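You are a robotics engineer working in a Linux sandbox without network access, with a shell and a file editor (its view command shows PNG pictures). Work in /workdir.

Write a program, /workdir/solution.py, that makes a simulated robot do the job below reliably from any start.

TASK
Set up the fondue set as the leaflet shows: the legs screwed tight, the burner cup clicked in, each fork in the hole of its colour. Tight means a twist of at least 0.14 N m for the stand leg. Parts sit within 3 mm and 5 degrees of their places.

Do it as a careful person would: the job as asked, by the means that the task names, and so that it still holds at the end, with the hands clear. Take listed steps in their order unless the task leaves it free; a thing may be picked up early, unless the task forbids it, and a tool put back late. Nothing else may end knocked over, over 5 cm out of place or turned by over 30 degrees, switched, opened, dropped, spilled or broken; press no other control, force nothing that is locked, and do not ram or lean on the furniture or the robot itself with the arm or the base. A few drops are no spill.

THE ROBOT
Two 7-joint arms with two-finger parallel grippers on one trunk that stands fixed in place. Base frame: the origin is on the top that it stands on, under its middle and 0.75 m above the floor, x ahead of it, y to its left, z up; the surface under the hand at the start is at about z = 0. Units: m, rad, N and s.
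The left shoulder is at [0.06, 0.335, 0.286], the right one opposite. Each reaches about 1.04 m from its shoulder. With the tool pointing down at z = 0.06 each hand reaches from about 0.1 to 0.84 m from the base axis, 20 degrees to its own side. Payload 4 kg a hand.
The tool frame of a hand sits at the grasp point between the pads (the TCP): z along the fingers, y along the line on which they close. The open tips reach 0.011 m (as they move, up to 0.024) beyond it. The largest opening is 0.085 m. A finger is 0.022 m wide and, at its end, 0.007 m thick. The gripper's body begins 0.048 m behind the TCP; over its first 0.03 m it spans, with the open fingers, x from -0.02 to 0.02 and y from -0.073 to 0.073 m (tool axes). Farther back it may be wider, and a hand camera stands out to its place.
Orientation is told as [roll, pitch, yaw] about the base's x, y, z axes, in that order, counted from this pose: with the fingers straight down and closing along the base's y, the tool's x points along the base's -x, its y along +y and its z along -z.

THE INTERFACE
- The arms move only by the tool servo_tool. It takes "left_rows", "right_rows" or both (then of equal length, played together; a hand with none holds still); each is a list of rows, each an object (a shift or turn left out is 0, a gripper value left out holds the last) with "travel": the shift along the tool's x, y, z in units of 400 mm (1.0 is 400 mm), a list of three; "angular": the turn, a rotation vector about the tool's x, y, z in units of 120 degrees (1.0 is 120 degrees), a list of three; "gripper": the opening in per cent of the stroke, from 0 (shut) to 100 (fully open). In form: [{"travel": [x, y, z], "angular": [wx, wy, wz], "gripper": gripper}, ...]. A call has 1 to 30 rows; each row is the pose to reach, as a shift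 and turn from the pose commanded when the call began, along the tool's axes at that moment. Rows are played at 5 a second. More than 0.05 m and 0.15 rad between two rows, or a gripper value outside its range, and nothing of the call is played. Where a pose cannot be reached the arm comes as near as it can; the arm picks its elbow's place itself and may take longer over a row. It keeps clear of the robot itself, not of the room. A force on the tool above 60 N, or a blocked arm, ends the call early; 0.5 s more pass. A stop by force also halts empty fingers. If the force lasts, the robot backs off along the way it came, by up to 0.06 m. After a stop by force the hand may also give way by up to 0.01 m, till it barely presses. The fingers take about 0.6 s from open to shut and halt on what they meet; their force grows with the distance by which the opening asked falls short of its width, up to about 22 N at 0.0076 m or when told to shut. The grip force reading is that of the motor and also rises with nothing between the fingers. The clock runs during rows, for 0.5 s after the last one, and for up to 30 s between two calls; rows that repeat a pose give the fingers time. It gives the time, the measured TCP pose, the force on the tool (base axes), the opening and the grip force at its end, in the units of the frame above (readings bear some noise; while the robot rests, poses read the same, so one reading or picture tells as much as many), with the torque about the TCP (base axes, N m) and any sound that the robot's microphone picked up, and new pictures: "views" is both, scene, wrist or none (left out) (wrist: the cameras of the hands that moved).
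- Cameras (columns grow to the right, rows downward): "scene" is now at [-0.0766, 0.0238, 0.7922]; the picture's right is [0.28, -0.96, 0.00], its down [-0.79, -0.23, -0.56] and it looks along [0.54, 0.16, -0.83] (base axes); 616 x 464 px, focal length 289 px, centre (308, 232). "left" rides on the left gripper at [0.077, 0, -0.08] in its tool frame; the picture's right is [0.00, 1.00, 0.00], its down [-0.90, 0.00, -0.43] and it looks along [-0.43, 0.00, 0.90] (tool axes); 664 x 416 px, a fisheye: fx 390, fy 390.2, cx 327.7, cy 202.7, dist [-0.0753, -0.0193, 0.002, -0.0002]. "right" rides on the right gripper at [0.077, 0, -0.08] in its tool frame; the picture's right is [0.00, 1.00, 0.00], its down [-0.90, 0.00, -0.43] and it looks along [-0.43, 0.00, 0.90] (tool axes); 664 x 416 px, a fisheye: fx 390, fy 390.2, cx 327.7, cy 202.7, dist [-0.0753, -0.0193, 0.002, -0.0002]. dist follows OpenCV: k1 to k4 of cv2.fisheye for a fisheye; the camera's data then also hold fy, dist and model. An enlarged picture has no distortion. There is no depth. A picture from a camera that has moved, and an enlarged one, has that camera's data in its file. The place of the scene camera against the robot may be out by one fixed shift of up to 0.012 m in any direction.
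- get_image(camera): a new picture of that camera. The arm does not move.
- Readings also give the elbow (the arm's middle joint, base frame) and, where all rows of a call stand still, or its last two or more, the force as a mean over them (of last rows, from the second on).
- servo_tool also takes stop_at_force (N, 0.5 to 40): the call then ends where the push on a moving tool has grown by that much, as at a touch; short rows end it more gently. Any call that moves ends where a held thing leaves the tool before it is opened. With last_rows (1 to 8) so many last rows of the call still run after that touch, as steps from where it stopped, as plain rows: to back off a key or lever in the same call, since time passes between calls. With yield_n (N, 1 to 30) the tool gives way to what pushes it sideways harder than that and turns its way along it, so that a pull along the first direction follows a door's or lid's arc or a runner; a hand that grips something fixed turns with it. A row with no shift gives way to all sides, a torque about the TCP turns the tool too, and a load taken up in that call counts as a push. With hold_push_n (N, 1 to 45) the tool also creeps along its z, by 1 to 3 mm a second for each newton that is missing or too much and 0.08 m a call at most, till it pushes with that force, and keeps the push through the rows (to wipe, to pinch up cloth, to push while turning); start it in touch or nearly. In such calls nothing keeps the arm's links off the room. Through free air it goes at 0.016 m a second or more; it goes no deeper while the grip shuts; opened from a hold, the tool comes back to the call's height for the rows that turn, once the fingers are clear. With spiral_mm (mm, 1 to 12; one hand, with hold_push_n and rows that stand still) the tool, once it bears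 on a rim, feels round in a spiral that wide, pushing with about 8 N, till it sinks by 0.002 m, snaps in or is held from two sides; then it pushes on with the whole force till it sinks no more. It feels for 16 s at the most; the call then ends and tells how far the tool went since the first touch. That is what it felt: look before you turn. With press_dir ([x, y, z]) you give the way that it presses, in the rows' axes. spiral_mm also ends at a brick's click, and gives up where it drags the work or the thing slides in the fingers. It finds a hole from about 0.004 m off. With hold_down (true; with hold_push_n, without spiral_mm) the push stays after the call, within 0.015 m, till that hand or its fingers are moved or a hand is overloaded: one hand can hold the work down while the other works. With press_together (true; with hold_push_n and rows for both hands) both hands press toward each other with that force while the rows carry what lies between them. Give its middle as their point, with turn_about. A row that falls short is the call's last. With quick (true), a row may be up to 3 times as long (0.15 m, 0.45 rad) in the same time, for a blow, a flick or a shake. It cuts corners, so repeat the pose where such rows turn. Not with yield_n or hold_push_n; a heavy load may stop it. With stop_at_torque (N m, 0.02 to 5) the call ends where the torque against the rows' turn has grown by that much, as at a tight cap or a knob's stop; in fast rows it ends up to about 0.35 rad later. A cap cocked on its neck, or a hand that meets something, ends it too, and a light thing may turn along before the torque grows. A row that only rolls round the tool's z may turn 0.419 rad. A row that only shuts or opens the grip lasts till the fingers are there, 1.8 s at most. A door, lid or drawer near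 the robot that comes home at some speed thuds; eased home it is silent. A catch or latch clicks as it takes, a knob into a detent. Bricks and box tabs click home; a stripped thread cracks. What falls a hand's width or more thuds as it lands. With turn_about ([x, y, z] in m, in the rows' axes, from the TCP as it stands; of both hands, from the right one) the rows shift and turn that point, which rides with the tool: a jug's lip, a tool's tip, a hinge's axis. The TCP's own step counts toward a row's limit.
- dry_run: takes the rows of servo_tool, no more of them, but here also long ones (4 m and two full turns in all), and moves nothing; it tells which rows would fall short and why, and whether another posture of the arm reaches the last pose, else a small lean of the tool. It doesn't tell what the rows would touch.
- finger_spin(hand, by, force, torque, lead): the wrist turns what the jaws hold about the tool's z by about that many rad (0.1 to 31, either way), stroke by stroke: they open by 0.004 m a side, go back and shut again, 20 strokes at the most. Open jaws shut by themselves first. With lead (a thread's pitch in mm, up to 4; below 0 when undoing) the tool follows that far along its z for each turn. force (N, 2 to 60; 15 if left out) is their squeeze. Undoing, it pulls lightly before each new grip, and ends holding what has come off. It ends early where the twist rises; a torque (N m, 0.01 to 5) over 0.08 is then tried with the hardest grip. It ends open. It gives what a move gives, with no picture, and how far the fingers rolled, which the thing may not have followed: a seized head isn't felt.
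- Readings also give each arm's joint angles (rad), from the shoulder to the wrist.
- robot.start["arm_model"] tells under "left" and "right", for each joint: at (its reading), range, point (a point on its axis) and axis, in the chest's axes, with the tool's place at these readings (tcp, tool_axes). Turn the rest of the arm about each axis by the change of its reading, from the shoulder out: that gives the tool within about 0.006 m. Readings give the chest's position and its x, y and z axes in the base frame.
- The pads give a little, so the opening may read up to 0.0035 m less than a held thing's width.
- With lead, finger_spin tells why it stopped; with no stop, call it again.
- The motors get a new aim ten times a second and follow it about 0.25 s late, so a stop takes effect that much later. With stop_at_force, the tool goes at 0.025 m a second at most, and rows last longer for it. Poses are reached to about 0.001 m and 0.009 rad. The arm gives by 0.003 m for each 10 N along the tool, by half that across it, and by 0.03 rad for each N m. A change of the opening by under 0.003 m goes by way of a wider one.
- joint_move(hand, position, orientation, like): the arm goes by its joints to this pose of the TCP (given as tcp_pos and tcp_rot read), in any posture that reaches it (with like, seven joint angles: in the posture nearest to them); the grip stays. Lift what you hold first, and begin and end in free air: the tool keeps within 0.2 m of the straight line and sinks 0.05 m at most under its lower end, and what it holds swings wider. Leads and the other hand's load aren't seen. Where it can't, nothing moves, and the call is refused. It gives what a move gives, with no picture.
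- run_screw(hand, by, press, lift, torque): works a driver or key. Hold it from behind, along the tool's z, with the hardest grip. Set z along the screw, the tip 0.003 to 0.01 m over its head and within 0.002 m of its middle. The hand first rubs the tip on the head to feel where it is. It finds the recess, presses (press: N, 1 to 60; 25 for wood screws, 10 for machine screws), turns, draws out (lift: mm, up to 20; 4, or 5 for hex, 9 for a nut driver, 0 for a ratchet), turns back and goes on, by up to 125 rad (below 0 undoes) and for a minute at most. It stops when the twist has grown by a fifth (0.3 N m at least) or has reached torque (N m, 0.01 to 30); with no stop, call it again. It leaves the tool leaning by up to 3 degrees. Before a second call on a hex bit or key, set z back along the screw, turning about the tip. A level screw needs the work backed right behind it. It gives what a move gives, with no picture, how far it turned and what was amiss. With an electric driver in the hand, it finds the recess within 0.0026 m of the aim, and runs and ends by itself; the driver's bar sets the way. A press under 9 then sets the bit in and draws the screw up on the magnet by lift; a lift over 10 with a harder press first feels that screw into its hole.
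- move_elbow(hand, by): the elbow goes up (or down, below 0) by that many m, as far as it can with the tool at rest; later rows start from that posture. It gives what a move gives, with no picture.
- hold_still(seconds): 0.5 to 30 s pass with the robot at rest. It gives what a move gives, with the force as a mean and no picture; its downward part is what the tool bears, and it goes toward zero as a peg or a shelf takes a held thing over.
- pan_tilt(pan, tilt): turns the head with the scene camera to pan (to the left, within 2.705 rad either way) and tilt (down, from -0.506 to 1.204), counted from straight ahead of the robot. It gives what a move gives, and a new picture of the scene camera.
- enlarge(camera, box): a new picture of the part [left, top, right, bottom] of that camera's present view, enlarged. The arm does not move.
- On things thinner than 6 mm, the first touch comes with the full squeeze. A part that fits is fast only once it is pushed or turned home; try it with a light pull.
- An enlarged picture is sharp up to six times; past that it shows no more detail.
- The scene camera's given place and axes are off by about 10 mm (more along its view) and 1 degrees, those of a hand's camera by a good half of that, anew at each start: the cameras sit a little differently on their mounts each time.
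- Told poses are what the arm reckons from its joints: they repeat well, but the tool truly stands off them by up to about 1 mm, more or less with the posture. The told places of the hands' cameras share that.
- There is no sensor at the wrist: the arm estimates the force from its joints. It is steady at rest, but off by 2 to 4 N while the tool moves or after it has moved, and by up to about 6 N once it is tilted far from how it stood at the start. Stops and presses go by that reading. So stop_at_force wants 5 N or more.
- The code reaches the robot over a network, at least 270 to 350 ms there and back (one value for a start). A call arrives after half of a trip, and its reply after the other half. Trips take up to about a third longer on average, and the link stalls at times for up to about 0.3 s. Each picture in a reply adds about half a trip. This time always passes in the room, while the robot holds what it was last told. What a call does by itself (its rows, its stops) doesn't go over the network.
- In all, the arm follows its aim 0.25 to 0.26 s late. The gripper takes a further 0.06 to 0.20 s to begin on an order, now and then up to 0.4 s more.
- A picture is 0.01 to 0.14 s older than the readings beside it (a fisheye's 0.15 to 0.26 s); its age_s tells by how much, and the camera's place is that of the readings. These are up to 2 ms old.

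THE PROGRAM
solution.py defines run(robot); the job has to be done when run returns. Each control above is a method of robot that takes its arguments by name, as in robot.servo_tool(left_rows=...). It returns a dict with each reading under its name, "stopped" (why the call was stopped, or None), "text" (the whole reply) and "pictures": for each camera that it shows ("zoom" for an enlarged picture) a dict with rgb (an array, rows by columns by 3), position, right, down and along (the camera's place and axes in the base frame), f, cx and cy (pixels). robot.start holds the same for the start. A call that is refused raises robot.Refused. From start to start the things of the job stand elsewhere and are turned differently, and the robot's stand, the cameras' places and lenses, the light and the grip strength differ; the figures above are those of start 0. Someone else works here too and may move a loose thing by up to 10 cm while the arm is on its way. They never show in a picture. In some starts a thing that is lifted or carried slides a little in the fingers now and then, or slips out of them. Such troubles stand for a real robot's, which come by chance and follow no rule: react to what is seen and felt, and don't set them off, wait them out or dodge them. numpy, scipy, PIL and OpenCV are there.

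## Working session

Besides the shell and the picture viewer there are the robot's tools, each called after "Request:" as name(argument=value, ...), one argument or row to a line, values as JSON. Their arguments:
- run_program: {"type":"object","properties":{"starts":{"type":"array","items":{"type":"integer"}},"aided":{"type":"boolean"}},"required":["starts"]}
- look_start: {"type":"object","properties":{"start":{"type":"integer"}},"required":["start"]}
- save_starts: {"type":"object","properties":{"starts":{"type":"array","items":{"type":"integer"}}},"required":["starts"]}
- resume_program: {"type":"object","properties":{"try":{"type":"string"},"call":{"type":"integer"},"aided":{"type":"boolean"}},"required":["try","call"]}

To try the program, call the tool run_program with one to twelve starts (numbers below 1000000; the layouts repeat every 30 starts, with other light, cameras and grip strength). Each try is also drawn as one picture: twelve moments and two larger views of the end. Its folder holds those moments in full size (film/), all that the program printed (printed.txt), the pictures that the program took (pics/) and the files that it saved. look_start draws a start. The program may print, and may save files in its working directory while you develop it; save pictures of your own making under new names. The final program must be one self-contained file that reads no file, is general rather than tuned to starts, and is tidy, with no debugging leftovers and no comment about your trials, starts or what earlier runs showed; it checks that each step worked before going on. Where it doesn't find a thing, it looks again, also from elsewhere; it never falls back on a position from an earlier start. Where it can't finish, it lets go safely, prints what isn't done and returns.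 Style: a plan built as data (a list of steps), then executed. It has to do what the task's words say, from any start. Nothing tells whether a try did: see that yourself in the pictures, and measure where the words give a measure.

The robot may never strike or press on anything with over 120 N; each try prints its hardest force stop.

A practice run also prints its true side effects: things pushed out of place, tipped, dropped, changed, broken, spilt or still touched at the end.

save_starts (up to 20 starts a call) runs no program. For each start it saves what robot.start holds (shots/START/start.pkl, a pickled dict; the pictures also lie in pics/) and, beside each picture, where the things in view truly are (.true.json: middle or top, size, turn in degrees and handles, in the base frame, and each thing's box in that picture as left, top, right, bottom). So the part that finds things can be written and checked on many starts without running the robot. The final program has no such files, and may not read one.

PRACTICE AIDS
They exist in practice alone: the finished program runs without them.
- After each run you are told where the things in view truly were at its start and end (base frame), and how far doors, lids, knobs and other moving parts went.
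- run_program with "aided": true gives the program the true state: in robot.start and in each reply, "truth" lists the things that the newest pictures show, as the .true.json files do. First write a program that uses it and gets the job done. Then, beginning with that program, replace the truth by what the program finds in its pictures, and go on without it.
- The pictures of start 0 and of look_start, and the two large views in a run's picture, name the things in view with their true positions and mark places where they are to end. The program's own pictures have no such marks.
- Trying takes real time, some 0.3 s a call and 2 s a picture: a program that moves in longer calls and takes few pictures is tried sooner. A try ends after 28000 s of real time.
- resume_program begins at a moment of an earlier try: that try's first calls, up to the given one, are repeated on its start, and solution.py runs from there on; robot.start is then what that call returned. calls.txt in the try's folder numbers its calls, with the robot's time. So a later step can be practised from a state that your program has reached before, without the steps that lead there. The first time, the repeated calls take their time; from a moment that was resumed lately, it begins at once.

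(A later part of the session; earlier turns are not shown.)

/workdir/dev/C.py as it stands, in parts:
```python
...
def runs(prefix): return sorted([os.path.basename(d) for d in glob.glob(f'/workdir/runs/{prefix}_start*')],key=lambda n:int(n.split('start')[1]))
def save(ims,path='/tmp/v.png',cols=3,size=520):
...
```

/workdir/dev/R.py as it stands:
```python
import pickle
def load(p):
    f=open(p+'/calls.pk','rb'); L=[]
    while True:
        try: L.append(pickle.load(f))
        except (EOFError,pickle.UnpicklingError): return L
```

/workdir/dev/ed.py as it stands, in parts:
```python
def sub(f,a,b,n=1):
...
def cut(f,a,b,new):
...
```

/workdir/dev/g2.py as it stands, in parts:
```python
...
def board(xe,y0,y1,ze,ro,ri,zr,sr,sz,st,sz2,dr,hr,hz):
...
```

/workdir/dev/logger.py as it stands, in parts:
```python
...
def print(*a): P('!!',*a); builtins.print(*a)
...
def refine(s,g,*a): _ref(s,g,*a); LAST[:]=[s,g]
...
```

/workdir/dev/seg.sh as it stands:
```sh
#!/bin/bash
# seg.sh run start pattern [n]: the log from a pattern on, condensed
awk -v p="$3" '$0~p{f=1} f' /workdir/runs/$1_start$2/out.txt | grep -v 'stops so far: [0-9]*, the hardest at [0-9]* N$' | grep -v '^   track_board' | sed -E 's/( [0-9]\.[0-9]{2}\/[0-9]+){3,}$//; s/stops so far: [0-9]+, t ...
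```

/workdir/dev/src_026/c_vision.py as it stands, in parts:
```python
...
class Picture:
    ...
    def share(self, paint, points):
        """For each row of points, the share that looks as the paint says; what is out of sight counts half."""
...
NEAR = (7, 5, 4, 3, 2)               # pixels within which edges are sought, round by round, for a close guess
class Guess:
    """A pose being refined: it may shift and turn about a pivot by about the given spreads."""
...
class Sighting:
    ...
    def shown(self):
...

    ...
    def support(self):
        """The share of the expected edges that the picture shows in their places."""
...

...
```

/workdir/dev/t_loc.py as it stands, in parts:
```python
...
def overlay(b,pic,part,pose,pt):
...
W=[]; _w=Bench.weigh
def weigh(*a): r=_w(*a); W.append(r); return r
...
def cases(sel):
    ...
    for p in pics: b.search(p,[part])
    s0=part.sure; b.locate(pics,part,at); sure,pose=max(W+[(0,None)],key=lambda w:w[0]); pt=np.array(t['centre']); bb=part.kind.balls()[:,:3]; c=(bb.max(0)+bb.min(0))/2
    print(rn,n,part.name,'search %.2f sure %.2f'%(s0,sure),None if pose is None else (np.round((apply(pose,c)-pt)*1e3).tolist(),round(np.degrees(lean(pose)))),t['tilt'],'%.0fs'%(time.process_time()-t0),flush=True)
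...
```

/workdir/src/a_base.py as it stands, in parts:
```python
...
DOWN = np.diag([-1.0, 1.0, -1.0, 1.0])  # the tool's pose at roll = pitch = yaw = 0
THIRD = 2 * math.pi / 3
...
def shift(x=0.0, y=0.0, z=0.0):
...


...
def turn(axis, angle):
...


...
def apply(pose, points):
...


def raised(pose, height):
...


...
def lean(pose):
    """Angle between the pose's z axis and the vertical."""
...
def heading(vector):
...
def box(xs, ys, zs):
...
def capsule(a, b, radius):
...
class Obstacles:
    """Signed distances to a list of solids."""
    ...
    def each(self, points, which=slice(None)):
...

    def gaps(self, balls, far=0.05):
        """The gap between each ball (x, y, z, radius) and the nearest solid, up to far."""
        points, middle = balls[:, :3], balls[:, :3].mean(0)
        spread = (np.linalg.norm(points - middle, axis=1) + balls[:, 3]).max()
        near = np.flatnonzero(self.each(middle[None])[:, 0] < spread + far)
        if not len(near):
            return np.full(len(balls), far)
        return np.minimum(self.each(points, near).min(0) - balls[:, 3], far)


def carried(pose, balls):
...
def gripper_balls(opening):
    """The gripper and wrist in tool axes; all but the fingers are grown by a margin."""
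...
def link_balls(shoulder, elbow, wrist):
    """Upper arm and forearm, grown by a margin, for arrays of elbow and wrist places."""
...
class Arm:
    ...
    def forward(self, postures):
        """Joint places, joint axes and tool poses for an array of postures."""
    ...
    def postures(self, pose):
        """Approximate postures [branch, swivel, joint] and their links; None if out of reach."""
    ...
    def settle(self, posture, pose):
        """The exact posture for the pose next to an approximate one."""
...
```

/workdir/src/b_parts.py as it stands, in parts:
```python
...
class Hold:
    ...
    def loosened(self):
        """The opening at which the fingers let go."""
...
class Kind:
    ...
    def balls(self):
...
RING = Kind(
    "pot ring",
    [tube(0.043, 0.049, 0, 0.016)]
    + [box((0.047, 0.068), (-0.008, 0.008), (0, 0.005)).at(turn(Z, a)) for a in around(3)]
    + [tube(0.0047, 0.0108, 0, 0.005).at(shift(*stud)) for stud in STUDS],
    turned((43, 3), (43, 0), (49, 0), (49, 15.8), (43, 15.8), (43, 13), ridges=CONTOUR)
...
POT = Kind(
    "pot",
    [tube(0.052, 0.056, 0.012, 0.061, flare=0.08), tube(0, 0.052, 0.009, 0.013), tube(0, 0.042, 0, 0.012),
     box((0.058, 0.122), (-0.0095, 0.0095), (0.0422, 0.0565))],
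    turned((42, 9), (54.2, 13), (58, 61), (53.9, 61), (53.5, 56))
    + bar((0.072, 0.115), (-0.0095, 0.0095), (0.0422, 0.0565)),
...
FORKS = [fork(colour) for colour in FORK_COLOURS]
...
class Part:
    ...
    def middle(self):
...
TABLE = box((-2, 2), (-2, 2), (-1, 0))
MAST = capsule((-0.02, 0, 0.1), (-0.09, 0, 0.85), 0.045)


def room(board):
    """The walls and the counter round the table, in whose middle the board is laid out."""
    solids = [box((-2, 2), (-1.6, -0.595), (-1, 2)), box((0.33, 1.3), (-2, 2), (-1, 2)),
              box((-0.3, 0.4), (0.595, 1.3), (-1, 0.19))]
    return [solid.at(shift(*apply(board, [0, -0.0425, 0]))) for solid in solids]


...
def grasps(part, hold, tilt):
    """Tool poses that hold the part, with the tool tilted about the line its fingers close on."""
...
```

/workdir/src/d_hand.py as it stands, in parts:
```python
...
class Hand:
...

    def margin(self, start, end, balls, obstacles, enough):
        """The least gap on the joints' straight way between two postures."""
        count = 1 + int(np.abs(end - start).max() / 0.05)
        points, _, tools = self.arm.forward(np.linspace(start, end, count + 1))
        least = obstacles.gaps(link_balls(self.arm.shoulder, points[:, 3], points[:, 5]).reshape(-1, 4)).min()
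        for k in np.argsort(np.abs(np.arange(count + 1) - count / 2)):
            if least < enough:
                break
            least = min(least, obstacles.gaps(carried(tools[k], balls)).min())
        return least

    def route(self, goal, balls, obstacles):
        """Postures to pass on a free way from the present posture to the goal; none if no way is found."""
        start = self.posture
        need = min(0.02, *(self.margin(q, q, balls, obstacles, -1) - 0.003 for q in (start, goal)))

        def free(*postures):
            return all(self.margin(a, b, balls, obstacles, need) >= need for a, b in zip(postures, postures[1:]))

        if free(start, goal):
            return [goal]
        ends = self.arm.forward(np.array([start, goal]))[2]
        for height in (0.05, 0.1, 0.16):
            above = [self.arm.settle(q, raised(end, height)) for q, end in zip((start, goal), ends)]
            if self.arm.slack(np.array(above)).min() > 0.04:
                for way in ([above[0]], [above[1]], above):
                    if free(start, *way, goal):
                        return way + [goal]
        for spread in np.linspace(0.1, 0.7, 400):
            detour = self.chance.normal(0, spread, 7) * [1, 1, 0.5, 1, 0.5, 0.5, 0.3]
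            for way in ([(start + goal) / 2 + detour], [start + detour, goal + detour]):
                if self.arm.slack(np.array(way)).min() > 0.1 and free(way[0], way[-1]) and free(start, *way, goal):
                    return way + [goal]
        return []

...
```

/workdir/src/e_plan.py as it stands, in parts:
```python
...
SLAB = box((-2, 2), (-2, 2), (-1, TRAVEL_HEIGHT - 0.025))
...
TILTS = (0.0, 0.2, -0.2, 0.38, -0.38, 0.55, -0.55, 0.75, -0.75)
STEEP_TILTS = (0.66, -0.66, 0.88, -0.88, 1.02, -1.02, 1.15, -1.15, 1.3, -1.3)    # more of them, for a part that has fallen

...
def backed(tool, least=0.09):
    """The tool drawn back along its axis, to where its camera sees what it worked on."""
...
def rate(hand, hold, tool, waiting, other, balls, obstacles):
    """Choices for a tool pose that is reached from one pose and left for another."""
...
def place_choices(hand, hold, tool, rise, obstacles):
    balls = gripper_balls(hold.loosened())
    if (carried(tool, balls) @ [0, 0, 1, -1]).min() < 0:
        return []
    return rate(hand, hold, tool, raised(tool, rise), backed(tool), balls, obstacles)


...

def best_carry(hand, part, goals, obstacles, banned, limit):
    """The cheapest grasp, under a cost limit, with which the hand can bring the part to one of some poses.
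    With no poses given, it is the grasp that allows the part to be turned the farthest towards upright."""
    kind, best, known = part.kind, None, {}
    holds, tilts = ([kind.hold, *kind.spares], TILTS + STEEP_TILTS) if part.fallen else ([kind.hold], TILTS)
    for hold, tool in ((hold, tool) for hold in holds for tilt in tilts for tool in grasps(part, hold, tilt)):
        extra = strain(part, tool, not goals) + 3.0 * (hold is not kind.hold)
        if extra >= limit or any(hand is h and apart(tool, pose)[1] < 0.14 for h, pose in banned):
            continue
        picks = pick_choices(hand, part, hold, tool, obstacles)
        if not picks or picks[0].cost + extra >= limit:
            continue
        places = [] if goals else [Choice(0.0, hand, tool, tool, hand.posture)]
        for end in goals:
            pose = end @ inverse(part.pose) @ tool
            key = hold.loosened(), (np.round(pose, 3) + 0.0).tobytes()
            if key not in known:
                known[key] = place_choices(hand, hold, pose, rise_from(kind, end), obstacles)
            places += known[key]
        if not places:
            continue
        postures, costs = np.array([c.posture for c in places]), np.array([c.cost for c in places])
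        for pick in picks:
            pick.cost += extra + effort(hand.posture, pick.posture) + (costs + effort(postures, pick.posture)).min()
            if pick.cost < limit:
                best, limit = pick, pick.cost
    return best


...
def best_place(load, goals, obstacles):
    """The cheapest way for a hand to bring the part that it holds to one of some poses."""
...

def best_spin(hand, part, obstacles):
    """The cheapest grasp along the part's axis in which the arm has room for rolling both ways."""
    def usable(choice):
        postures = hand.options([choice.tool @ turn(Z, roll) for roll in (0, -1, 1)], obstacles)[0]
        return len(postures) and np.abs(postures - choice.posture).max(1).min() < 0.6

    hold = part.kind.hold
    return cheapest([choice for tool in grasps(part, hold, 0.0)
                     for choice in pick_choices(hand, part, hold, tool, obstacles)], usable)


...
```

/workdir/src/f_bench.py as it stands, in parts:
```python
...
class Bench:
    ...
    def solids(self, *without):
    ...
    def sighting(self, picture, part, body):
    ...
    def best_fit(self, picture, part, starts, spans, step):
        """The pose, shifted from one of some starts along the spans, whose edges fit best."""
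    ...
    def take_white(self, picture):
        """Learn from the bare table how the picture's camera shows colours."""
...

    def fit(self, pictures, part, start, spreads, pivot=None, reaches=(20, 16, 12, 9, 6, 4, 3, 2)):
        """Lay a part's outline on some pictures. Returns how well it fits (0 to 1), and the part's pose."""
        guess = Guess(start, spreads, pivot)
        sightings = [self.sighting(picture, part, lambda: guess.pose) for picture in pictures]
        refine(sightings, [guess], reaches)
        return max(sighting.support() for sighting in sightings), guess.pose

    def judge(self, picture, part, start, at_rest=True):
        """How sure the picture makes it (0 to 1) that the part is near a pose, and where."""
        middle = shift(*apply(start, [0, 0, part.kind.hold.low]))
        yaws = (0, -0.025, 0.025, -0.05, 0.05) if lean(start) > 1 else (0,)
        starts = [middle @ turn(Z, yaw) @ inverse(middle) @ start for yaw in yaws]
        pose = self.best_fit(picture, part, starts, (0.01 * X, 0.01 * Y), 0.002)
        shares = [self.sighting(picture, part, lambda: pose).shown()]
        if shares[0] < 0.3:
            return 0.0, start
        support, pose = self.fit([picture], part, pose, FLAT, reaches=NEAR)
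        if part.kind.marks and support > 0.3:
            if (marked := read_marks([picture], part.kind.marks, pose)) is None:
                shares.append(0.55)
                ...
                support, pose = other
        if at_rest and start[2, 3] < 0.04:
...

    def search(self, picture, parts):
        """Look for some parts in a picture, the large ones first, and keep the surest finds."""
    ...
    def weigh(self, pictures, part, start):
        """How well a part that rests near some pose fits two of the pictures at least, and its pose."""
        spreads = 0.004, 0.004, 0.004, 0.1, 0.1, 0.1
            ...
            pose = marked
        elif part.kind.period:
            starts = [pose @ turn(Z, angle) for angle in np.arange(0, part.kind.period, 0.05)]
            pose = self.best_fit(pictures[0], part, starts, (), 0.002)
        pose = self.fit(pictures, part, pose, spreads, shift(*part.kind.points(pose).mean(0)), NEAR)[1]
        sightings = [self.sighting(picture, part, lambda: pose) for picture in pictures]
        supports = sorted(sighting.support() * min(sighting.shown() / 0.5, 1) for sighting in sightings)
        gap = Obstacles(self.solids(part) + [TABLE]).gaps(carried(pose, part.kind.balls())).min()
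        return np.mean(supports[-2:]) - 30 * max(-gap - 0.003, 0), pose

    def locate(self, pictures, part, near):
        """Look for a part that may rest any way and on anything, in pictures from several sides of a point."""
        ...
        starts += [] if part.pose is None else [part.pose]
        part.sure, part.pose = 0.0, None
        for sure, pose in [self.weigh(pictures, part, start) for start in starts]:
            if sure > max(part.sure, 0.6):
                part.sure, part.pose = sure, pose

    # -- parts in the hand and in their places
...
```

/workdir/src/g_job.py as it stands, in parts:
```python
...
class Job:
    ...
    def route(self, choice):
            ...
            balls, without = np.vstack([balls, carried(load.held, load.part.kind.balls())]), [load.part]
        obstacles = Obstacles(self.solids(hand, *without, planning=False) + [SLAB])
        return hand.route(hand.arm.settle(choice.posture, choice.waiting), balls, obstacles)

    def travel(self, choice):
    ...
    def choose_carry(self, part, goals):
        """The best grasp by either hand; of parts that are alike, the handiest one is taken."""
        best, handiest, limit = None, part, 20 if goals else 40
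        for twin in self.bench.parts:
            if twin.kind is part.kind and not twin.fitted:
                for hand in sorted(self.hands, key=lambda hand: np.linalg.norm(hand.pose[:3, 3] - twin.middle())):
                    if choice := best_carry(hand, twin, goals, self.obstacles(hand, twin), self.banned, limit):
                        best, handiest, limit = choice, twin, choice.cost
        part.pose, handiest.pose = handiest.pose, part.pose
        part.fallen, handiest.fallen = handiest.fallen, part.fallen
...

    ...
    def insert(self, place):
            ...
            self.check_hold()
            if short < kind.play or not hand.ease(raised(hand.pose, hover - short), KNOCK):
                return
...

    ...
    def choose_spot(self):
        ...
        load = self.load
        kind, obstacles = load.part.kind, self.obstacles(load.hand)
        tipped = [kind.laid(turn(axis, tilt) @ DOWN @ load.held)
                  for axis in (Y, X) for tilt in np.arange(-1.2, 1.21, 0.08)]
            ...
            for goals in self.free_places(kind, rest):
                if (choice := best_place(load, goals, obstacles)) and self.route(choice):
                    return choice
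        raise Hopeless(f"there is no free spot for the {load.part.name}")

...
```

View /tmp/v.png

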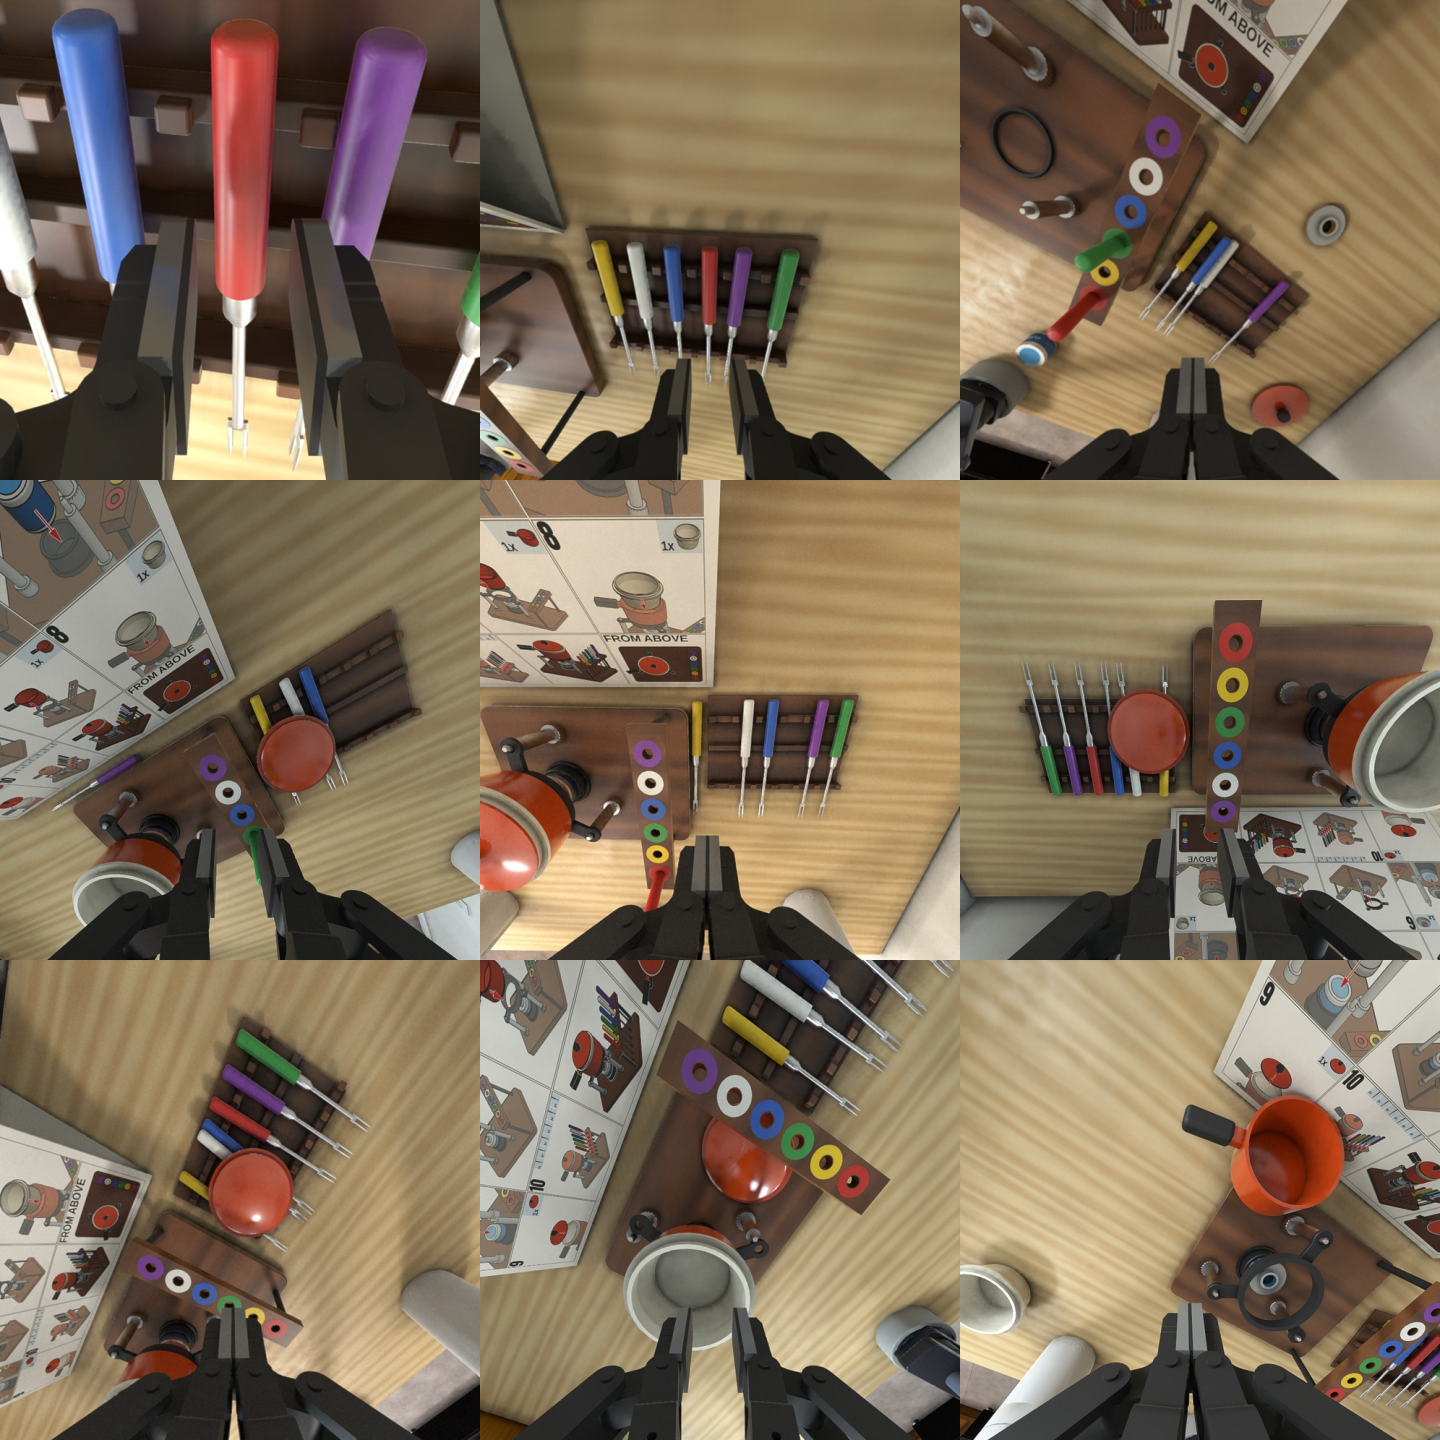

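```bash
cd /workdir; awk '/INJECT yellow/{f=1} f' runs/028_start7/out.txt | grep -v 'REFUSED\|way_out\|stops so far: [0-9]*$' | sed -E 's/Setback \([^)]*\)/SB/' | cut -c1-150 | head -34; awk '/== put the red/{f=1} f' runs/028_start7/out.txt | grep track_board | head -5
```

```text
  INJECT yellow fork over #235 at [ -21.4 -155.6  295.2] lean 1
 # 237 hold_still 677.2 heard: thud
!! SB: the yellow fork has slipped from the fingers.
   search #247 found ['yellow fork'] 0.83/99 0.82/99 0.71/94 0.82/99
   locate #247 yellow fork search 0.87 -> 0.97 err [ 0.4  1.3 -2.1] lean 90.4/90 at [-76.9 -38.5  21.7] cpu 3 0.71/56 0.44/100 0.95/105 0.67/58
   choose_carry #247 left cost 7.8 tilt 0.00 at [ 308.1 -217.9   22.5] cpu 5.4 
   review #252 0.96 err [ 0.7 -0.7 -2.1] lean 90.4/90  0.73/83 0.91/109 0.96/96 0.96/96
   pinpoint #254 True [ 0.5  1.8  0.4 -0.0 -0.2 -0.0] err [ 0.5 -0.3 -0.3] lean 90.4/90 0.90/92
   take #260 hold 6 opening 13.2 slant 1.58 
   in_hand #272 [-1.0 -7.3 -3.1 -2.4  0.4  0.0] err [ 3.7  9.3 -6.2] lean 2.4/14 0.57/68 0.51/72
   track_board #272 [0.0 0.0 0.0 0.0 0.0 0.0] 
   in_hand #275 [ 0.5 -3.1 -0.4 -0.9 -0.2 -0.1] err [ 1.6  8.1 -6.4] lean 0.8/12 0.59/69 0.56/72
   track_board #275 [0.0 0.0 0.0 0.0 0.0 0.0] 
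   lower #279 short -10.0 F [1.7 4.2 0.1] 
   track_board #283 None 0.24/184 0.31/182 0.47/215
!! SB: the board is not where it was.
   track_board #291 None 0.09/343 0.24/369 0.27/375
   track_board #293 None 0.10/330 0.29/367 0.34/399
   track_board #295 None 0.14/330 0.25/341 0.36/393
!! HOPELESS put the yellow fork into its hole the board was not found again
== put the green fork into its hole #296 t 816.2 cpu 59
   choose_carry #296 right cost 4.5 tilt 0.38 at [ 338.5 -455.5   22.0] cpu 1.4 
   search #299 found ['green fork', 'blue fork'] 0.91/100 0.21/104 0.27/93 0.14/104
   review #299 0.94 err [ 0.5 -0.6 -0.0] lean 90.0/90 [green fork MOVED [ 18.0 -12.4   0.0]] [blue fork MOVED [ 25.8 -15.4   0.0]] [white fork MOVED N
   search #301 found ['white fork'] 0.89/91 0.88/91 0.18/62
   choose_carry #301 right cost 3.1 tilt 0.20 at [ 356.4 -467.9   22.0] cpu 0.9 
   review #304 0.96 err [ 0.4 -0.3 -0.0] lean 90.0/90  0.94/96 0.93/96 0.95/97 0.95/97
   pinpoint #306 True [-0.3 -0.7 -0.1 -0.4  0.2  0.0] err [ 0.2 -0.3 -0.1] lean 89.6/90 0.88/94
   in_hand #320 [-0.5  0.3 -0.4  0.4 -0.1 -0.3] err [-0.5  1.1 -0.2] lean 0.4/0 0.70/90 0.66/90
   track_board #320 [0.0 0.0 0.0 0.0 0.0 0.0] 
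  INJECT green fork over #321 at [  10.1 -166.5  295.3] lean 0
 # 322 servo_tool 862.9 heard: thud
!! SB: the green fork has slipped from the fingers.
   search #333 found ['green fork'] 0.78/100 0.78/100
   track_board #203 [0.0 0.0 0.0 0.0 0.0 0.0] 
   track_board #206 [0.0 0.0 0.0 0.0 0.0 0.0] 
   track_board #214 [ 1.0 -0.2 -0.5  0.0 -0.0 -0.0] 0.77/280
   track_board #234 [-0.6 -0.2  0.0 -0.0 -0.0  0.1] 0.98/42
   track_board #272 [0.0 0.0 0.0 0.0 0.0 0.0] 
```

```bash
cd /workdir/dev; cat > _a.py <<'E'
from C import *
import re,collections
H=collections.Counter()
for pre in ('024','025','026','028'):
  for name in runs(pre):
    f=open(f'/workdir/runs/{name}/cases.pk','rb'); seen=set()
    while True:
        try: c=pickle.load(f)
        except Exception: break
        if c[0]=='in_hand' and 'fork' in c[3][1][1] and c[3][1][1] not in seen:
            seen.add(c[3][1][1]); h=c[3][2]; H[pre,round(float(np.arccos(-h[2,2])),1),bool(h[0,2]<0)]+=1
print(sorted(H.items()))
S=collections.defaultdict(list); SU=collections.defaultdict(list)
for pre in ('024','025','026'):
  for name in runs(pre):
    for l in open(f'/workdir/runs/{name}/out.txt'):
        if l.startswith('=='): st=[k for k in ('leg','burner cup','fuel tin','damper','pot ring','pot on','crock','lid','fork','') if k in l.split('#')[0]][0]
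        if m:=re.search(r'lower #\d+ short (\S+)',l): S[st].append(float(m[1]))
        if m:=re.match(r'   (in_hand|sits|pinpoint) .*?((?: \d\.\d\d/\d+)+) *$',l): SU[m[1],st].append(max(float(x.split('/')[0]) for x in m[2].split()[-2:]))
for k,v in S.items(): print(k,len(v),np.percentile(v,[0,2,10,50,90,98,100]).round(1))
for k,v in sorted(SU.items()): print(k,len(v),np.percentile(v,[0,2,10,50,90]).round(2))
E
python3 _a.py
```

```text
[(('024', 1.2, False), 43), (('024', 1.4, False), 29), (('025', 1.2, False), 42), (('025', 1.4, False), 30), (('026', 1.2, False), 45), (('026', 1.4, False), 11), (('028', 1.2, False), 25), (('028', 1.3, False), 1), (('028', 1.4, False), 29), (('028', 1.5, False), 1), (('028', 1.6, False), 2), (('028', 1.7, False), 1), (('028', 1.8, False), 1)]
leg 149 [-0.5 -0.3 -0.1  0.3  0.7  7.8 52.6]
burner cup 39 [-1.2 -0.7 -0.4 -0.1  0.3  4.   4.2]
fuel tin 36 [0.  0.1 0.3 0.7 1.  1.2 1.3]
damper 36 [-0.5 -0.4 -0.2  0.1  0.4  2.2  6.1]
pot on 37 [-0.6 -0.5 -0.4 -0.1  0.3  1.4  3.7]
crock 34 [-0.4 -0.2  0.1  0.4  0.9  1.8  1.9]
lid 35 [-0.3 -0.3 -0.1  0.5  2.5  3.2  3.5]
fork 220 [ -2.3  -2.   -1.7  -0.9   9.6 100.9 101.5]
('in_hand', 'burner cup') 72 [0.8  0.81 0.86 0.91 0.94]
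('in_hand', 'crock') 69 [0.57 0.62 0.8  0.89 0.93]
('in_hand', 'damper') 73 [0.91 0.95 0.97 0.99 1.  ]
('in_hand', 'fork') 407 [0.65 0.7  0.74 0.79 0.84]
('in_hand', 'fuel tin') 72 [0.88 0.89 0.92 0.94 0.98]
('in_hand', 'leg') 296 [0.46 0.79 0.82 0.88 0.92]
('in_hand', 'lid') 69 [0.94 0.94 0.97 0.98 1.  ]
('in_hand', 'pot on') 74 [0.72 0.82 0.9  0.94 0.98]
('pinpoint', 'burner cup') 42 [0.   0.46 0.8  0.91 0.95]
('pinpoint', 'crock') 35 [0.47 0.51 0.58 0.8  0.91]
('pinpoint', 'damper') 36 [0.73 0.77 0.92 0.97 1.  ]
('pinpoint', 'fork') 204 [0.76 0.81 0.85 0.89 0.94]
('pinpoint', 'fuel tin') 38 [0.   0.   0.57 0.78 0.9 ]
('pinpoint', 'leg') 373 [0.56 0.68 0.77 0.87 0.92]
('pinpoint', 'lid') 35 [0.12 0.41 0.71 0.96 1.  ]
('pinpoint', 'pot on') 39 [0.04 0.45 0.63 0.94 0.99]
('sits', '') 241 [0.28 0.43 0.71 0.91 0.99]
('sits', 'burner cup') 36 [0.8  0.81 0.83 0.89 0.94]
('sits', 'crock') 34 [0.83 0.83 0.84 0.89 0.93]
('sits', 'damper') 35 [0.96 0.97 0.97 1.   1.  ]
('sits', 'fork') 200 [0.81 0.86 0.89 0.95 0.99]
('sits', 'fuel tin') 36 [0.91 0.92 0.94 0.97 0.99]
('sits', 'leg') 369 [0.55 0.82 0.86 0.9  0.94]
('sits', 'lid') 35 [0.86 0.91 0.96 1.   1.  ]
('sits', 'pot on') 41 [0.9  0.91 0.92 0.97 0.99]
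```

```bash
cd /workdir/dev
cat t_drop2.py | head -12; cat > _a.py <<'E'
from t_loc import *
k=int(sys.argv[1]); out=[]
sel=['026','027_start1','027_start9']+runs('028')
for i,(rn,n,b,pics,part,at,t) in enumerate(cases(sel)):
    if i%2!=k: continue
    for p in pics: b.take_white(p)
    part.fallen=True; part.pose=None; part.sure=0; part.lost_at=at; W.clear()
    for p in pics: b.search(p,[part])
    s0=part.sure; had=part.pose is not None; b.locate(pics,part,at); L=[]
    for sure,pose in W:
        ss=[b.sighting(p,part,lambda:pose) for p in pics]
        bb=part.kind.balls()[:,:3]; c=(bb.max(0)+bb.min(0))/2
        if part.kind in FORKS: c=np.array([0,0,.0885])
        L.append(dict(sure=sure,pose=pose,sup=[s.support() for s in ss],rows=[len(s.rows) for s in ss],shown=[s.shown() for s in ss],lean=np.degrees(lean(pose)),err=np.linalg.norm(apply(pose,c)-t['centre'])*1e3,
             core=[p.share(part.kind.core,apply(pose,part.kind.core.points)) for p in pics],gap=Obstacles(b.solids(part)+[TABLE]).gaps(carried(pose,part.kind.balls())).min()))
    out.append(dict(run=rn,n=n,name=part.name,t=t,s0=s0,had=had,L=L)); pickle.dump(out,open(f'/tmp/loc{k}.pk','wb'))
E
(timeout 570 python3 _a.py 0 & timeout 570 python3 _a.py 1; wait) 2>&1 | tail -5; ls -la /tmp/loc*.pk
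```

```text
from C import *
from C import _TN
ims=[]
def tr(c,part):
    name=_TN.get(part.kind.name,part.kind.name.replace(' fork',' fondue fork'))
    ts=[t for t in c[4] or [] if t['name']==name]
    return max(ts,key=lambda t:t['tilt']-10*np.linalg.norm(np.array(t['centre'])-c[3][2])) if ts else None
if __name__=='__main__':
  for rn in sys.argv[1:]:
    r=Run(rn)
    for c in r.all('locate'):
        b,a,t=r.case(c); pics,part,at=a; t=tr(c,part)
-rw-r--r-- 1 agent agent 645486 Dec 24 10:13 /tmp/loc0.pk
-rw-r--r-- 1 agent agent 623287 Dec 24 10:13 /tmp/loc1.pk
```

```bash
cd /workdir/dev; cat > _b.py <<'E'
import pickle,numpy as np
D=pickle.load(open('/tmp/loc0.pk','rb'))+pickle.load(open('/tmp/loc1.pk','rb'))
def good(d,e): return e['err']<(25 if d['name'] in('pot','pot ring','lid') else 9) and abs(e['lean']-d['t']['tilt'])<12
def old(e): return e['sure']
def mk(th,pw=1):
    def f(e):
        v=sorted((s*min(sh/.5,1)-th)*r**pw for s,r,sh in zip(e['sup'],e['rows'],e['shown']))
        return np.mean(v[-2:])-30*max(-e['gap']-.003,0)*np.mean(e['rows'])**pw
    return f
def mk2(th,pw):
    return lambda e:(e['sure']-th)*np.mean(e['rows'])**pw
print(len(D))
for nm,f in [('old',old)]+[(('mk',th,pw),mk(th,pw)) for th in(.4,.5,.6) for pw in (.5,1)]+[(('mk2',th,pw),mk2(th,pw)) for th in(.4,.5,.6) for pw in (.5,1)]:
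    ok=bad=none=miss=0; B=[]
    for d in D:
        L=[e for e in d['L'] if e['sure']>.6]
        if not L: none+=1; continue
        e=max(L,key=f)
        if good(d,e): ok+=1
        else: bad+=1; B.append((d['run'][9:],d['n'],d['name'],round(e['lean']),d['t']['tilt'],round(e['err']),round(e['sure'],2),any(good(d,x) for x in L)))
    print(nm,ok,bad,none)
    if nm==('mk2',.5,1): BB=B
for x in BB: print(x)
print([(d['run'][9:],d['n'],d['name'],d['t']['tilt'],[round(e['sure'],2) for e in d['L'] if good(d,e)][:2]) for d in D if not [e for e in d['L'] if e['sure']>.6]])
E
python3 _b.py
```

```text
137
old 90 19 28
('mk', 0.4, 0.5) 104 5 28
('mk', 0.4, 1) 104 5 28
('mk', 0.5, 0.5) 104 5 28
('mk', 0.5, 1) 104 5 28
('mk', 0.6, 0.5) 104 5 28
('mk', 0.6, 1) 104 5 28
('mk2', 0.4, 0.5) 104 5 28
('mk2', 0.4, 1) 104 5 28
('mk2', 0.5, 0.5) 104 5 28
('mk2', 0.5, 1) 104 5 28
('mk2', 0.6, 0.5) 104 5 28
('mk2', 0.6, 1) 104 5 28
('9', 288, 'first leg', 0, 93, 253, np.float64(0.74), False)
('0', 495, 'pot ring', 25, 25, 31, np.float64(0.89), True)
('3', 508, 'pot ring', 2, 0, 32, np.float64(0.77), True)
('9', 158, 'pot ring', 0, 0, 31, np.float64(0.89), True)
('8', 499, 'pot ring', 9, 9, 32, np.float64(0.87), True)
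[('8', 555, 'pot', 26, [np.float64(0.42), np.float64(0.42)]), ('8', 572, 'pot', 26, [np.float64(-0.19), np.float64(-0.28)]), ('8', 584, 'pot', 26, []), ('8', 597, 'pot', 26, []), ('8', 614, 'pot', 26, []), ('8', 636, 'pot', 26, [np.float64(0.44), np.float64(0.42)]), ('8', 651, 'pot', 26, []), ('8', 663, 'pot', 26, []), ('8', 677, 'pot', 26, []), ('8', 694, 'pot', 26, [np.float64(0.48), np.float64(0.48)]), ('8', 713, 'pot', 26, []), ('8', 741, 'pot', 26, []), ('8', 764, 'pot', 26, []), ('8', 785, 'pot', 26, []), ('16', 333, 'burner cup', 16, []), ('8', 562, 'pot', 26, [np.float64(0.51), np.float64(0.51)]), ('8', 578, 'pot', 26, []), ('8', 590, 'pot', 26, []), ('8', 608, 'pot', 26, []), ('8', 624, 'pot', 26, [np.float64(0.32), np.float64(0.33)]), ('8', 645, 'pot', 26, [np.float64(0.41), np.float64(0.42)]), ('8', 657, 'pot', 26, []), ('8', 670, 'pot', 26, []), ('8', 685, 'pot', 26, []), ('8', 704, 'pot', 26, [np.float64(0.4), np.float64(-0.12)]), ('8', 728, 'pot', 26, []), ('8', 752, 'pot', 26, []), ('8', 775, 'pot', 26, [])]
```

```bash
cd /workdir/dev; cat >> _b.py <<'E'
print()
for d in D:
    if d['run']=='028_start8' and d['name']=='pot' and d['n'] in(555,562,636):
        for e in sorted(d['L'],key=lambda e:-np.mean(e['sup']))[:3]: print(d['n'],np.round(e['sup'],2),e['rows'],np.round(e['shown'],2),'gap %.4f'%e['gap'],round(e['lean']),round(e['err']),np.round(e['core'],2))
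E
python3 _b.py | tail -9; cat > _a.py <<'E'
from t_loc import *
import pickle
D=pickle.load(open('/tmp/loc0.pk','rb'))+pickle.load(open('/tmp/loc1.pk','rb')); r=Run('028_start8'); ims=[]
for d in D:
    if d['run']=='028_start8' and d['n']==555:
        b,(pics,part,at),t=r.get('locate',555); e=max(d['L'],key=lambda e:np.mean(e['sup']))
        ims=[overlay(b,p,part,e['pose'],np.array(d['t']['centre'])) for p in pics]; bl=carried(e['pose'],POT.balls())
        for th in [b.board,b.leaflet,*b.parts]:
            if th is not part and th.pose is not None and (g:=Obstacles(th.solids()).gaps(bl).min())<.005: print(th.name,g)
save(ims,cols=3,size=400)
E
python3 _a.py
```

```text
555 [0.75 0.91 0.84] [147, 154, 106] [0.74 0.77 0.52] gap -0.0180 26 1 [0.94 0.94 0.84]
555 [0.73 0.91 0.83] [147, 154, 106] [0.74 0.77 0.52] gap -0.0180 26 1 [0.94 0.94 0.84]
555 [0.72 0.91 0.83] [147, 154, 106] [0.74 0.77 0.52] gap -0.0180 26 1 [0.94 0.94 0.84]
636 [0.85 0.91 0.79] [137, 160, 139] [0.67 0.78 0.68] gap -0.0177 26 1 [0.94 0.94 0.88]
636 [0.85 0.87 0.83] [137, 160, 138] [0.67 0.78 0.68] gap -0.0177 26 1 [0.94 0.94 0.88]
636 [0.85 0.89 0.8 ] [137, 160, 139] [0.67 0.78 0.68] gap -0.0177 26 1 [0.94 0.94 0.88]
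562 [0.93 0.99 0.86] [137, 152, 100] [0.67 0.77 0.68] gap -0.0180 26 1 [0.94 0.88 0.88]
562 [0.93 0.99 0.86] [137, 151, 100] [0.67 0.77 0.68] gap -0.0180 26 1 [0.94 0.88 0.88]
562 [0.93 0.99 0.86] [137, 151, 100] [0.67 0.77 0.68] gap -0.0180 26 1 [0.94 0.88 0.88]
leaflet -0.017963333271993814
```

```bash
cd /workdir/dev; cat > /tmp/x.py <<'E'
from ed import *
# --- routes keep a margin from each solid on its own
sub(A,'''    def gaps(self, balls, far=0.05):''','''    def grown(self, margin, balls):
        """Thicken each solid by a margin, or by less where it would then touch some balls."""
        self.skin = self.skin + np.minimum(margin, (self.each(balls[:, :3]) - balls[:, 3]).min(1) - 0.003)
        return self

    def gaps(self, balls, far=0.05):''')
cut(D,'    def margin(self, start','        if free(start, goal):','''    def bulk(self, postures, balls):
        """For each of some postures, balls that fill the arm and what its tool carries."""
        points, _, tools = self.arm.forward(postures)
        links = link_balls(self.arm.shoulder, points[:, 3], points[:, 5])
        return np.concatenate([links, [carried(tool, balls) for tool in tools]], axis=1)

    def passes(self, start, end, balls, obstacles):
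        """Whether the joints' straight way between two postures is free."""
        bulk = self.bulk(np.linspace(start, end, 2 + int(np.abs(end - start).max() / 0.05)), balls)
        middle_first = np.argsort(np.abs(np.arange(len(bulk)) - len(bulk) / 2))
        return all(obstacles.gaps(bulk[k], 0.001).min() > 0 for k in middle_first)

    def route(self, goal, balls, solids, margin):
        """Postures to pass on a free way from the present posture to the goal; none if no way is found."""
        start = self.posture
        obstacles = Obstacles(solids).grown(margin, np.vstack(self.bulk(np.array([start, goal]), balls)))

        def free(*postures):
            return all(self.passes(a, b, balls, obstacles) for a, b in zip(postures, postures[1:]))

''')
sub(G,'''        obstacles = Obstacles(self.solids(hand, *without, planning=False) + [SLAB])
        return hand.route(hand.arm.settle(choice.posture, choice.waiting), balls, obstacles)
''','''        solids = self.solids(hand, *without, planning=False) + [SLAB, TABLE]
        goal = hand.arm.settle(choice.posture, choice.waiting)
        return hand.route(goal, balls, solids, 0.02) or hand.route(goal, balls, solids, 0.008)
''')
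sub(B,'''    """The walls and the counter round the table, in whose middle the board is laid out."""
    solids = [box((-2, 2), (-1.6, -0.595), (-1, 2)),''','''    """The walls and the counter round the table, in whose middle the board is laid out."""
    solids = [box((-2, 2), (-1.6, -0.58), (-1, 2)),''')
sub(B,'''    return [solid.at(shift(*apply(board, [0, -0.0425, 0]))) for solid in solids]''','''    return [solid.at(shift(*apply(board, [0, -0.0425, 0]))) for solid in solids] + [BEHIND]''')
sub(B,'''MAST = capsule((-0.02, 0, 0.1), (-0.09, 0, 0.85), 0.045)
''','''MAST = capsule((-0.02, 0, 0.1), (-0.09, 0, 0.85), 0.045)
BEHIND = box((-2, -0.19), (-2, 2), (-1, 2))     # with the elbow this far back, joint_move takes postures of its own
''')
# --- grasps
sub(E,'''    if (carried(tool, balls) @ [0, 0, 1, -1]).min() < 0:
        return []''','''    if (carried(tool, balls) @ [0, 0, 1, -1]).min() < 0 or tool[2, 2] > -0.15:    # in the table, or nearly level
        return []''')
sub(E,'''def best_carry(''','''def ways_to_hold(part, goals):
    """The holds and tilts worth trying: more of them if the part has fallen, or is not yet to go on the board."""
    kind, fitting = part.kind, any(goal[2, 3] > 0.015 for goal in goals)
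    usual = fitting and not part.fallen
    return product([kind.hold] if usual or (fitting and kind in FORKS) else [kind.hold, *kind.spares],
                   TILTS if usual else TILTS + STEEP_TILTS)


def best_carry(''')
sub(E,'''    holds, tilts = ([kind.hold, *kind.spares], TILTS + STEEP_TILTS) if part.fallen else ([kind.hold], TILTS)
    for hold, tool in ((hold, tool) for hold in holds for tilt in tilts for tool in grasps(part, hold, tilt)):''',
'''    for hold, tool in ((hold, tool) for hold, tilt in ways_to_hold(part, goals) for tool in grasps(part, hold, tilt)):''')
sub(E,"STEEP_TILTS = (0.66, -0.66, 0.88, -0.88, 1.02, -1.02, 1.15, -1.15, 1.3, -1.3)    # more of them, for a part that has fallen","STEEP_TILTS = (0.66, -0.66, 0.88, -0.88, 1.02, -1.02, 1.15, -1.15, 1.3, -1.3)")
sub(G,'''        """The best grasp by either hand; of parts that are alike, the handiest one is taken."""''','''        """The best grasp by either hand; of parts that are alike, one that has fallen is taken, or the handiest."""''')
sub(G,'''        for twin in self.bench.parts:
            if twin.kind is part.kind and not twin.fitted:
                for hand in sorted(self.hands, key=lambda hand: np.linalg.norm(hand.pose[:3, 3] - twin.middle())):
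                    if choice := best_carry(hand, twin, goals, self.obstacles(hand, twin), self.banned, limit):
                        best, handiest, limit = choice, twin, choice.cost
''','''        twins = [twin for twin in self.bench.parts if twin.kind is part.kind and not twin.fitted] or [part]
        for twin in [twin for twin in twins if twin.fallen] or twins:
            for hand in sorted(self.hands, key=lambda hand: np.linalg.norm(hand.pose[:3, 3] - twin.middle())):
                if choice := best_carry(hand, twin, goals, self.obstacles(hand, twin), self.banned, limit):
                    best, handiest, limit = choice, twin, choice.cost
''')
sub(G,"            if short < kind.play or not","            if -0.007 < short < kind.play or not")
# --- a tipped part is put down so that it can be taken again
sub(E,'''def best_spin(''','''def approachable(hand, kind, pose, obstacles):
    """Whether a hand can come at a part from its top end, once the part has toppled from a pose."""
    spot = shift(*kind.points(pose).mean(0)[:2], 0.03) @ turn(Z, heading(pose[:, 2])) @ turn(Y, 0.75)
    tools = [spot @ turn(Z, roll) @ DOWN for roll in (0, math.pi)]
    balls = gripper_balls(kind.hold.loosened())
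    return any(rate(hand, kind.hold, tool, backed(tool), raised(tool, 0.14), balls, obstacles) for tool in tools)


def best_spin(''')
sub(G,'''        kind, obstacles = load.part.kind, self.obstacles(load.hand)
        tipped''','''        kind, obstacles = load.part.kind, {hand: self.obstacles(hand) for hand in self.hands}
        tipped''')
sub(G,'''                if (choice := best_place(load, goals, obstacles)) and self.route(choice):
''','''                goals = [goal for goal in goals if lean(goal) < 0.1
                         or any(approachable(hand, kind, goal, obstacles[hand]) for hand in self.hands)]
                if goals and (choice := best_place(load, goals, obstacles[load.hand])) and self.route(choice):
''')
# --- vision
sub(F,'''        """How well a part that rests near some pose fits two of the pictures at least, and its pose."""''','''        """How well a part that rests near some pose fits two of the pictures at least, how many of its edges
        they should show, and its pose."""''')
sub(F,'''        gap = Obstacles(self.solids(part) + [TABLE]).gaps(carried(pose, part.kind.balls())).min()
        return np.mean(supports[-2:]) - 30 * max(-gap - 0.003, 0), pose
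''','''        gap = Obstacles(self.solids(part, self.leaflet) + [TABLE]).gaps(carried(pose, part.kind.balls())).min()
        return np.mean(supports[-2:]) - 30 * max(-gap - 0.003, 0), sum(len(s.rows) for s in sightings), pose
''')
sub(F,'''        part.sure, part.pose = 0.0, None
        for sure, pose in [self.weigh(pictures, part, start) for start in starts]:
            if sure > max(part.sure, 0.6):
                part.sure, part.pose = sure, pose
''','''        fits = [fit for start in starts if (fit := self.weigh(pictures, part, start))[0] > 0.6]
        part.sure, _, part.pose = max(fits, key=lambda fit: (fit[0] - 0.5) * fit[1], default=(0.0, 0, None))
''')
cut(F,'    def fit(self, pictures','    def judge(','''    def lay(self, pictures, part, start, spreads, pivot, reaches):
        guess = Guess(start, spreads, pivot)
        sightings = [self.sighting(picture, part, lambda: guess.pose) for picture in pictures]
        refine(sightings, [guess], reaches)
        return max(sighting.support() for sighting in sightings), guess.pose

    def fit(self, pictures, part, start, spreads, pivot=None, reaches=(20, 16, 12, 9, 6, 4, 3, 2)):
        """Lay a part's outline on some pictures. Returns how well it fits (0 to 1), and the part's pose."""
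        fits = [self.lay(pictures, part, start, spreads, pivot, reaches)]
        if part.kind is RING and 0.3 < fits[0][0] < 0.8:    # its hoop may fit while its eyes do not
            turned = [fits[0][1] @ turn(Z, yaw) for yaw in np.arange(-THIRD / 2, THIRD / 2, 0.02)]
            start = self.best_fit(pictures[0], part, turned, (0.002 * X, 0.002 * Y), 0.001)
            fits.append(self.lay(pictures, part, start, spreads, pivot, NEAR))
        return max(fits, key=lambda fit: fit[0])

''')
sub(F,'''        elif part.kind.period:
            starts = [pose @ turn(Z, angle) for angle in np.arange(0, part.kind.period, 0.05)]
            pose = self.best_fit(pictures[0], part, starts, (), 0.002)
''','')
E
PYTHONPATH=.:$PYTHONPATH python3 /tmp/x.py; head -22 ../src/a_base.py; sed -i 's/sure,pose=max(W+\[(0,None)\],key=lambda w:w\[0\])/sure,pose=part.sure,part.pose/' t_loc.py
```

```text
"""Sets up the fondue set as its leaflet shows.

Parts are found and measured by fitting their outlines to camera pictures. Grasps and arm
postures are chosen against a simple model of the room. PLAN, at the end, lists the steps.
Lengths are in metres and angles in radians; poses are 4 x 4 matrices in the base frame.
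"""
import math
from contextlib import suppress
from dataclasses import dataclass
from typing import Callable

import cv2
import numpy as np
from scipy.ndimage import uniform_filter
from scipy.optimize import linear_sum_assignment
from scipy.spatial.transform import Rotation

# ------------------------------------------------------------------------------ geometry

X, Y, Z = np.eye(3)
DOWN = np.diag([-1.0, 1.0, -1.0, 1.0])  # the tool's pose at roll = pitch = yaw = 0
THIRD = 2 * math.pi / 3
```

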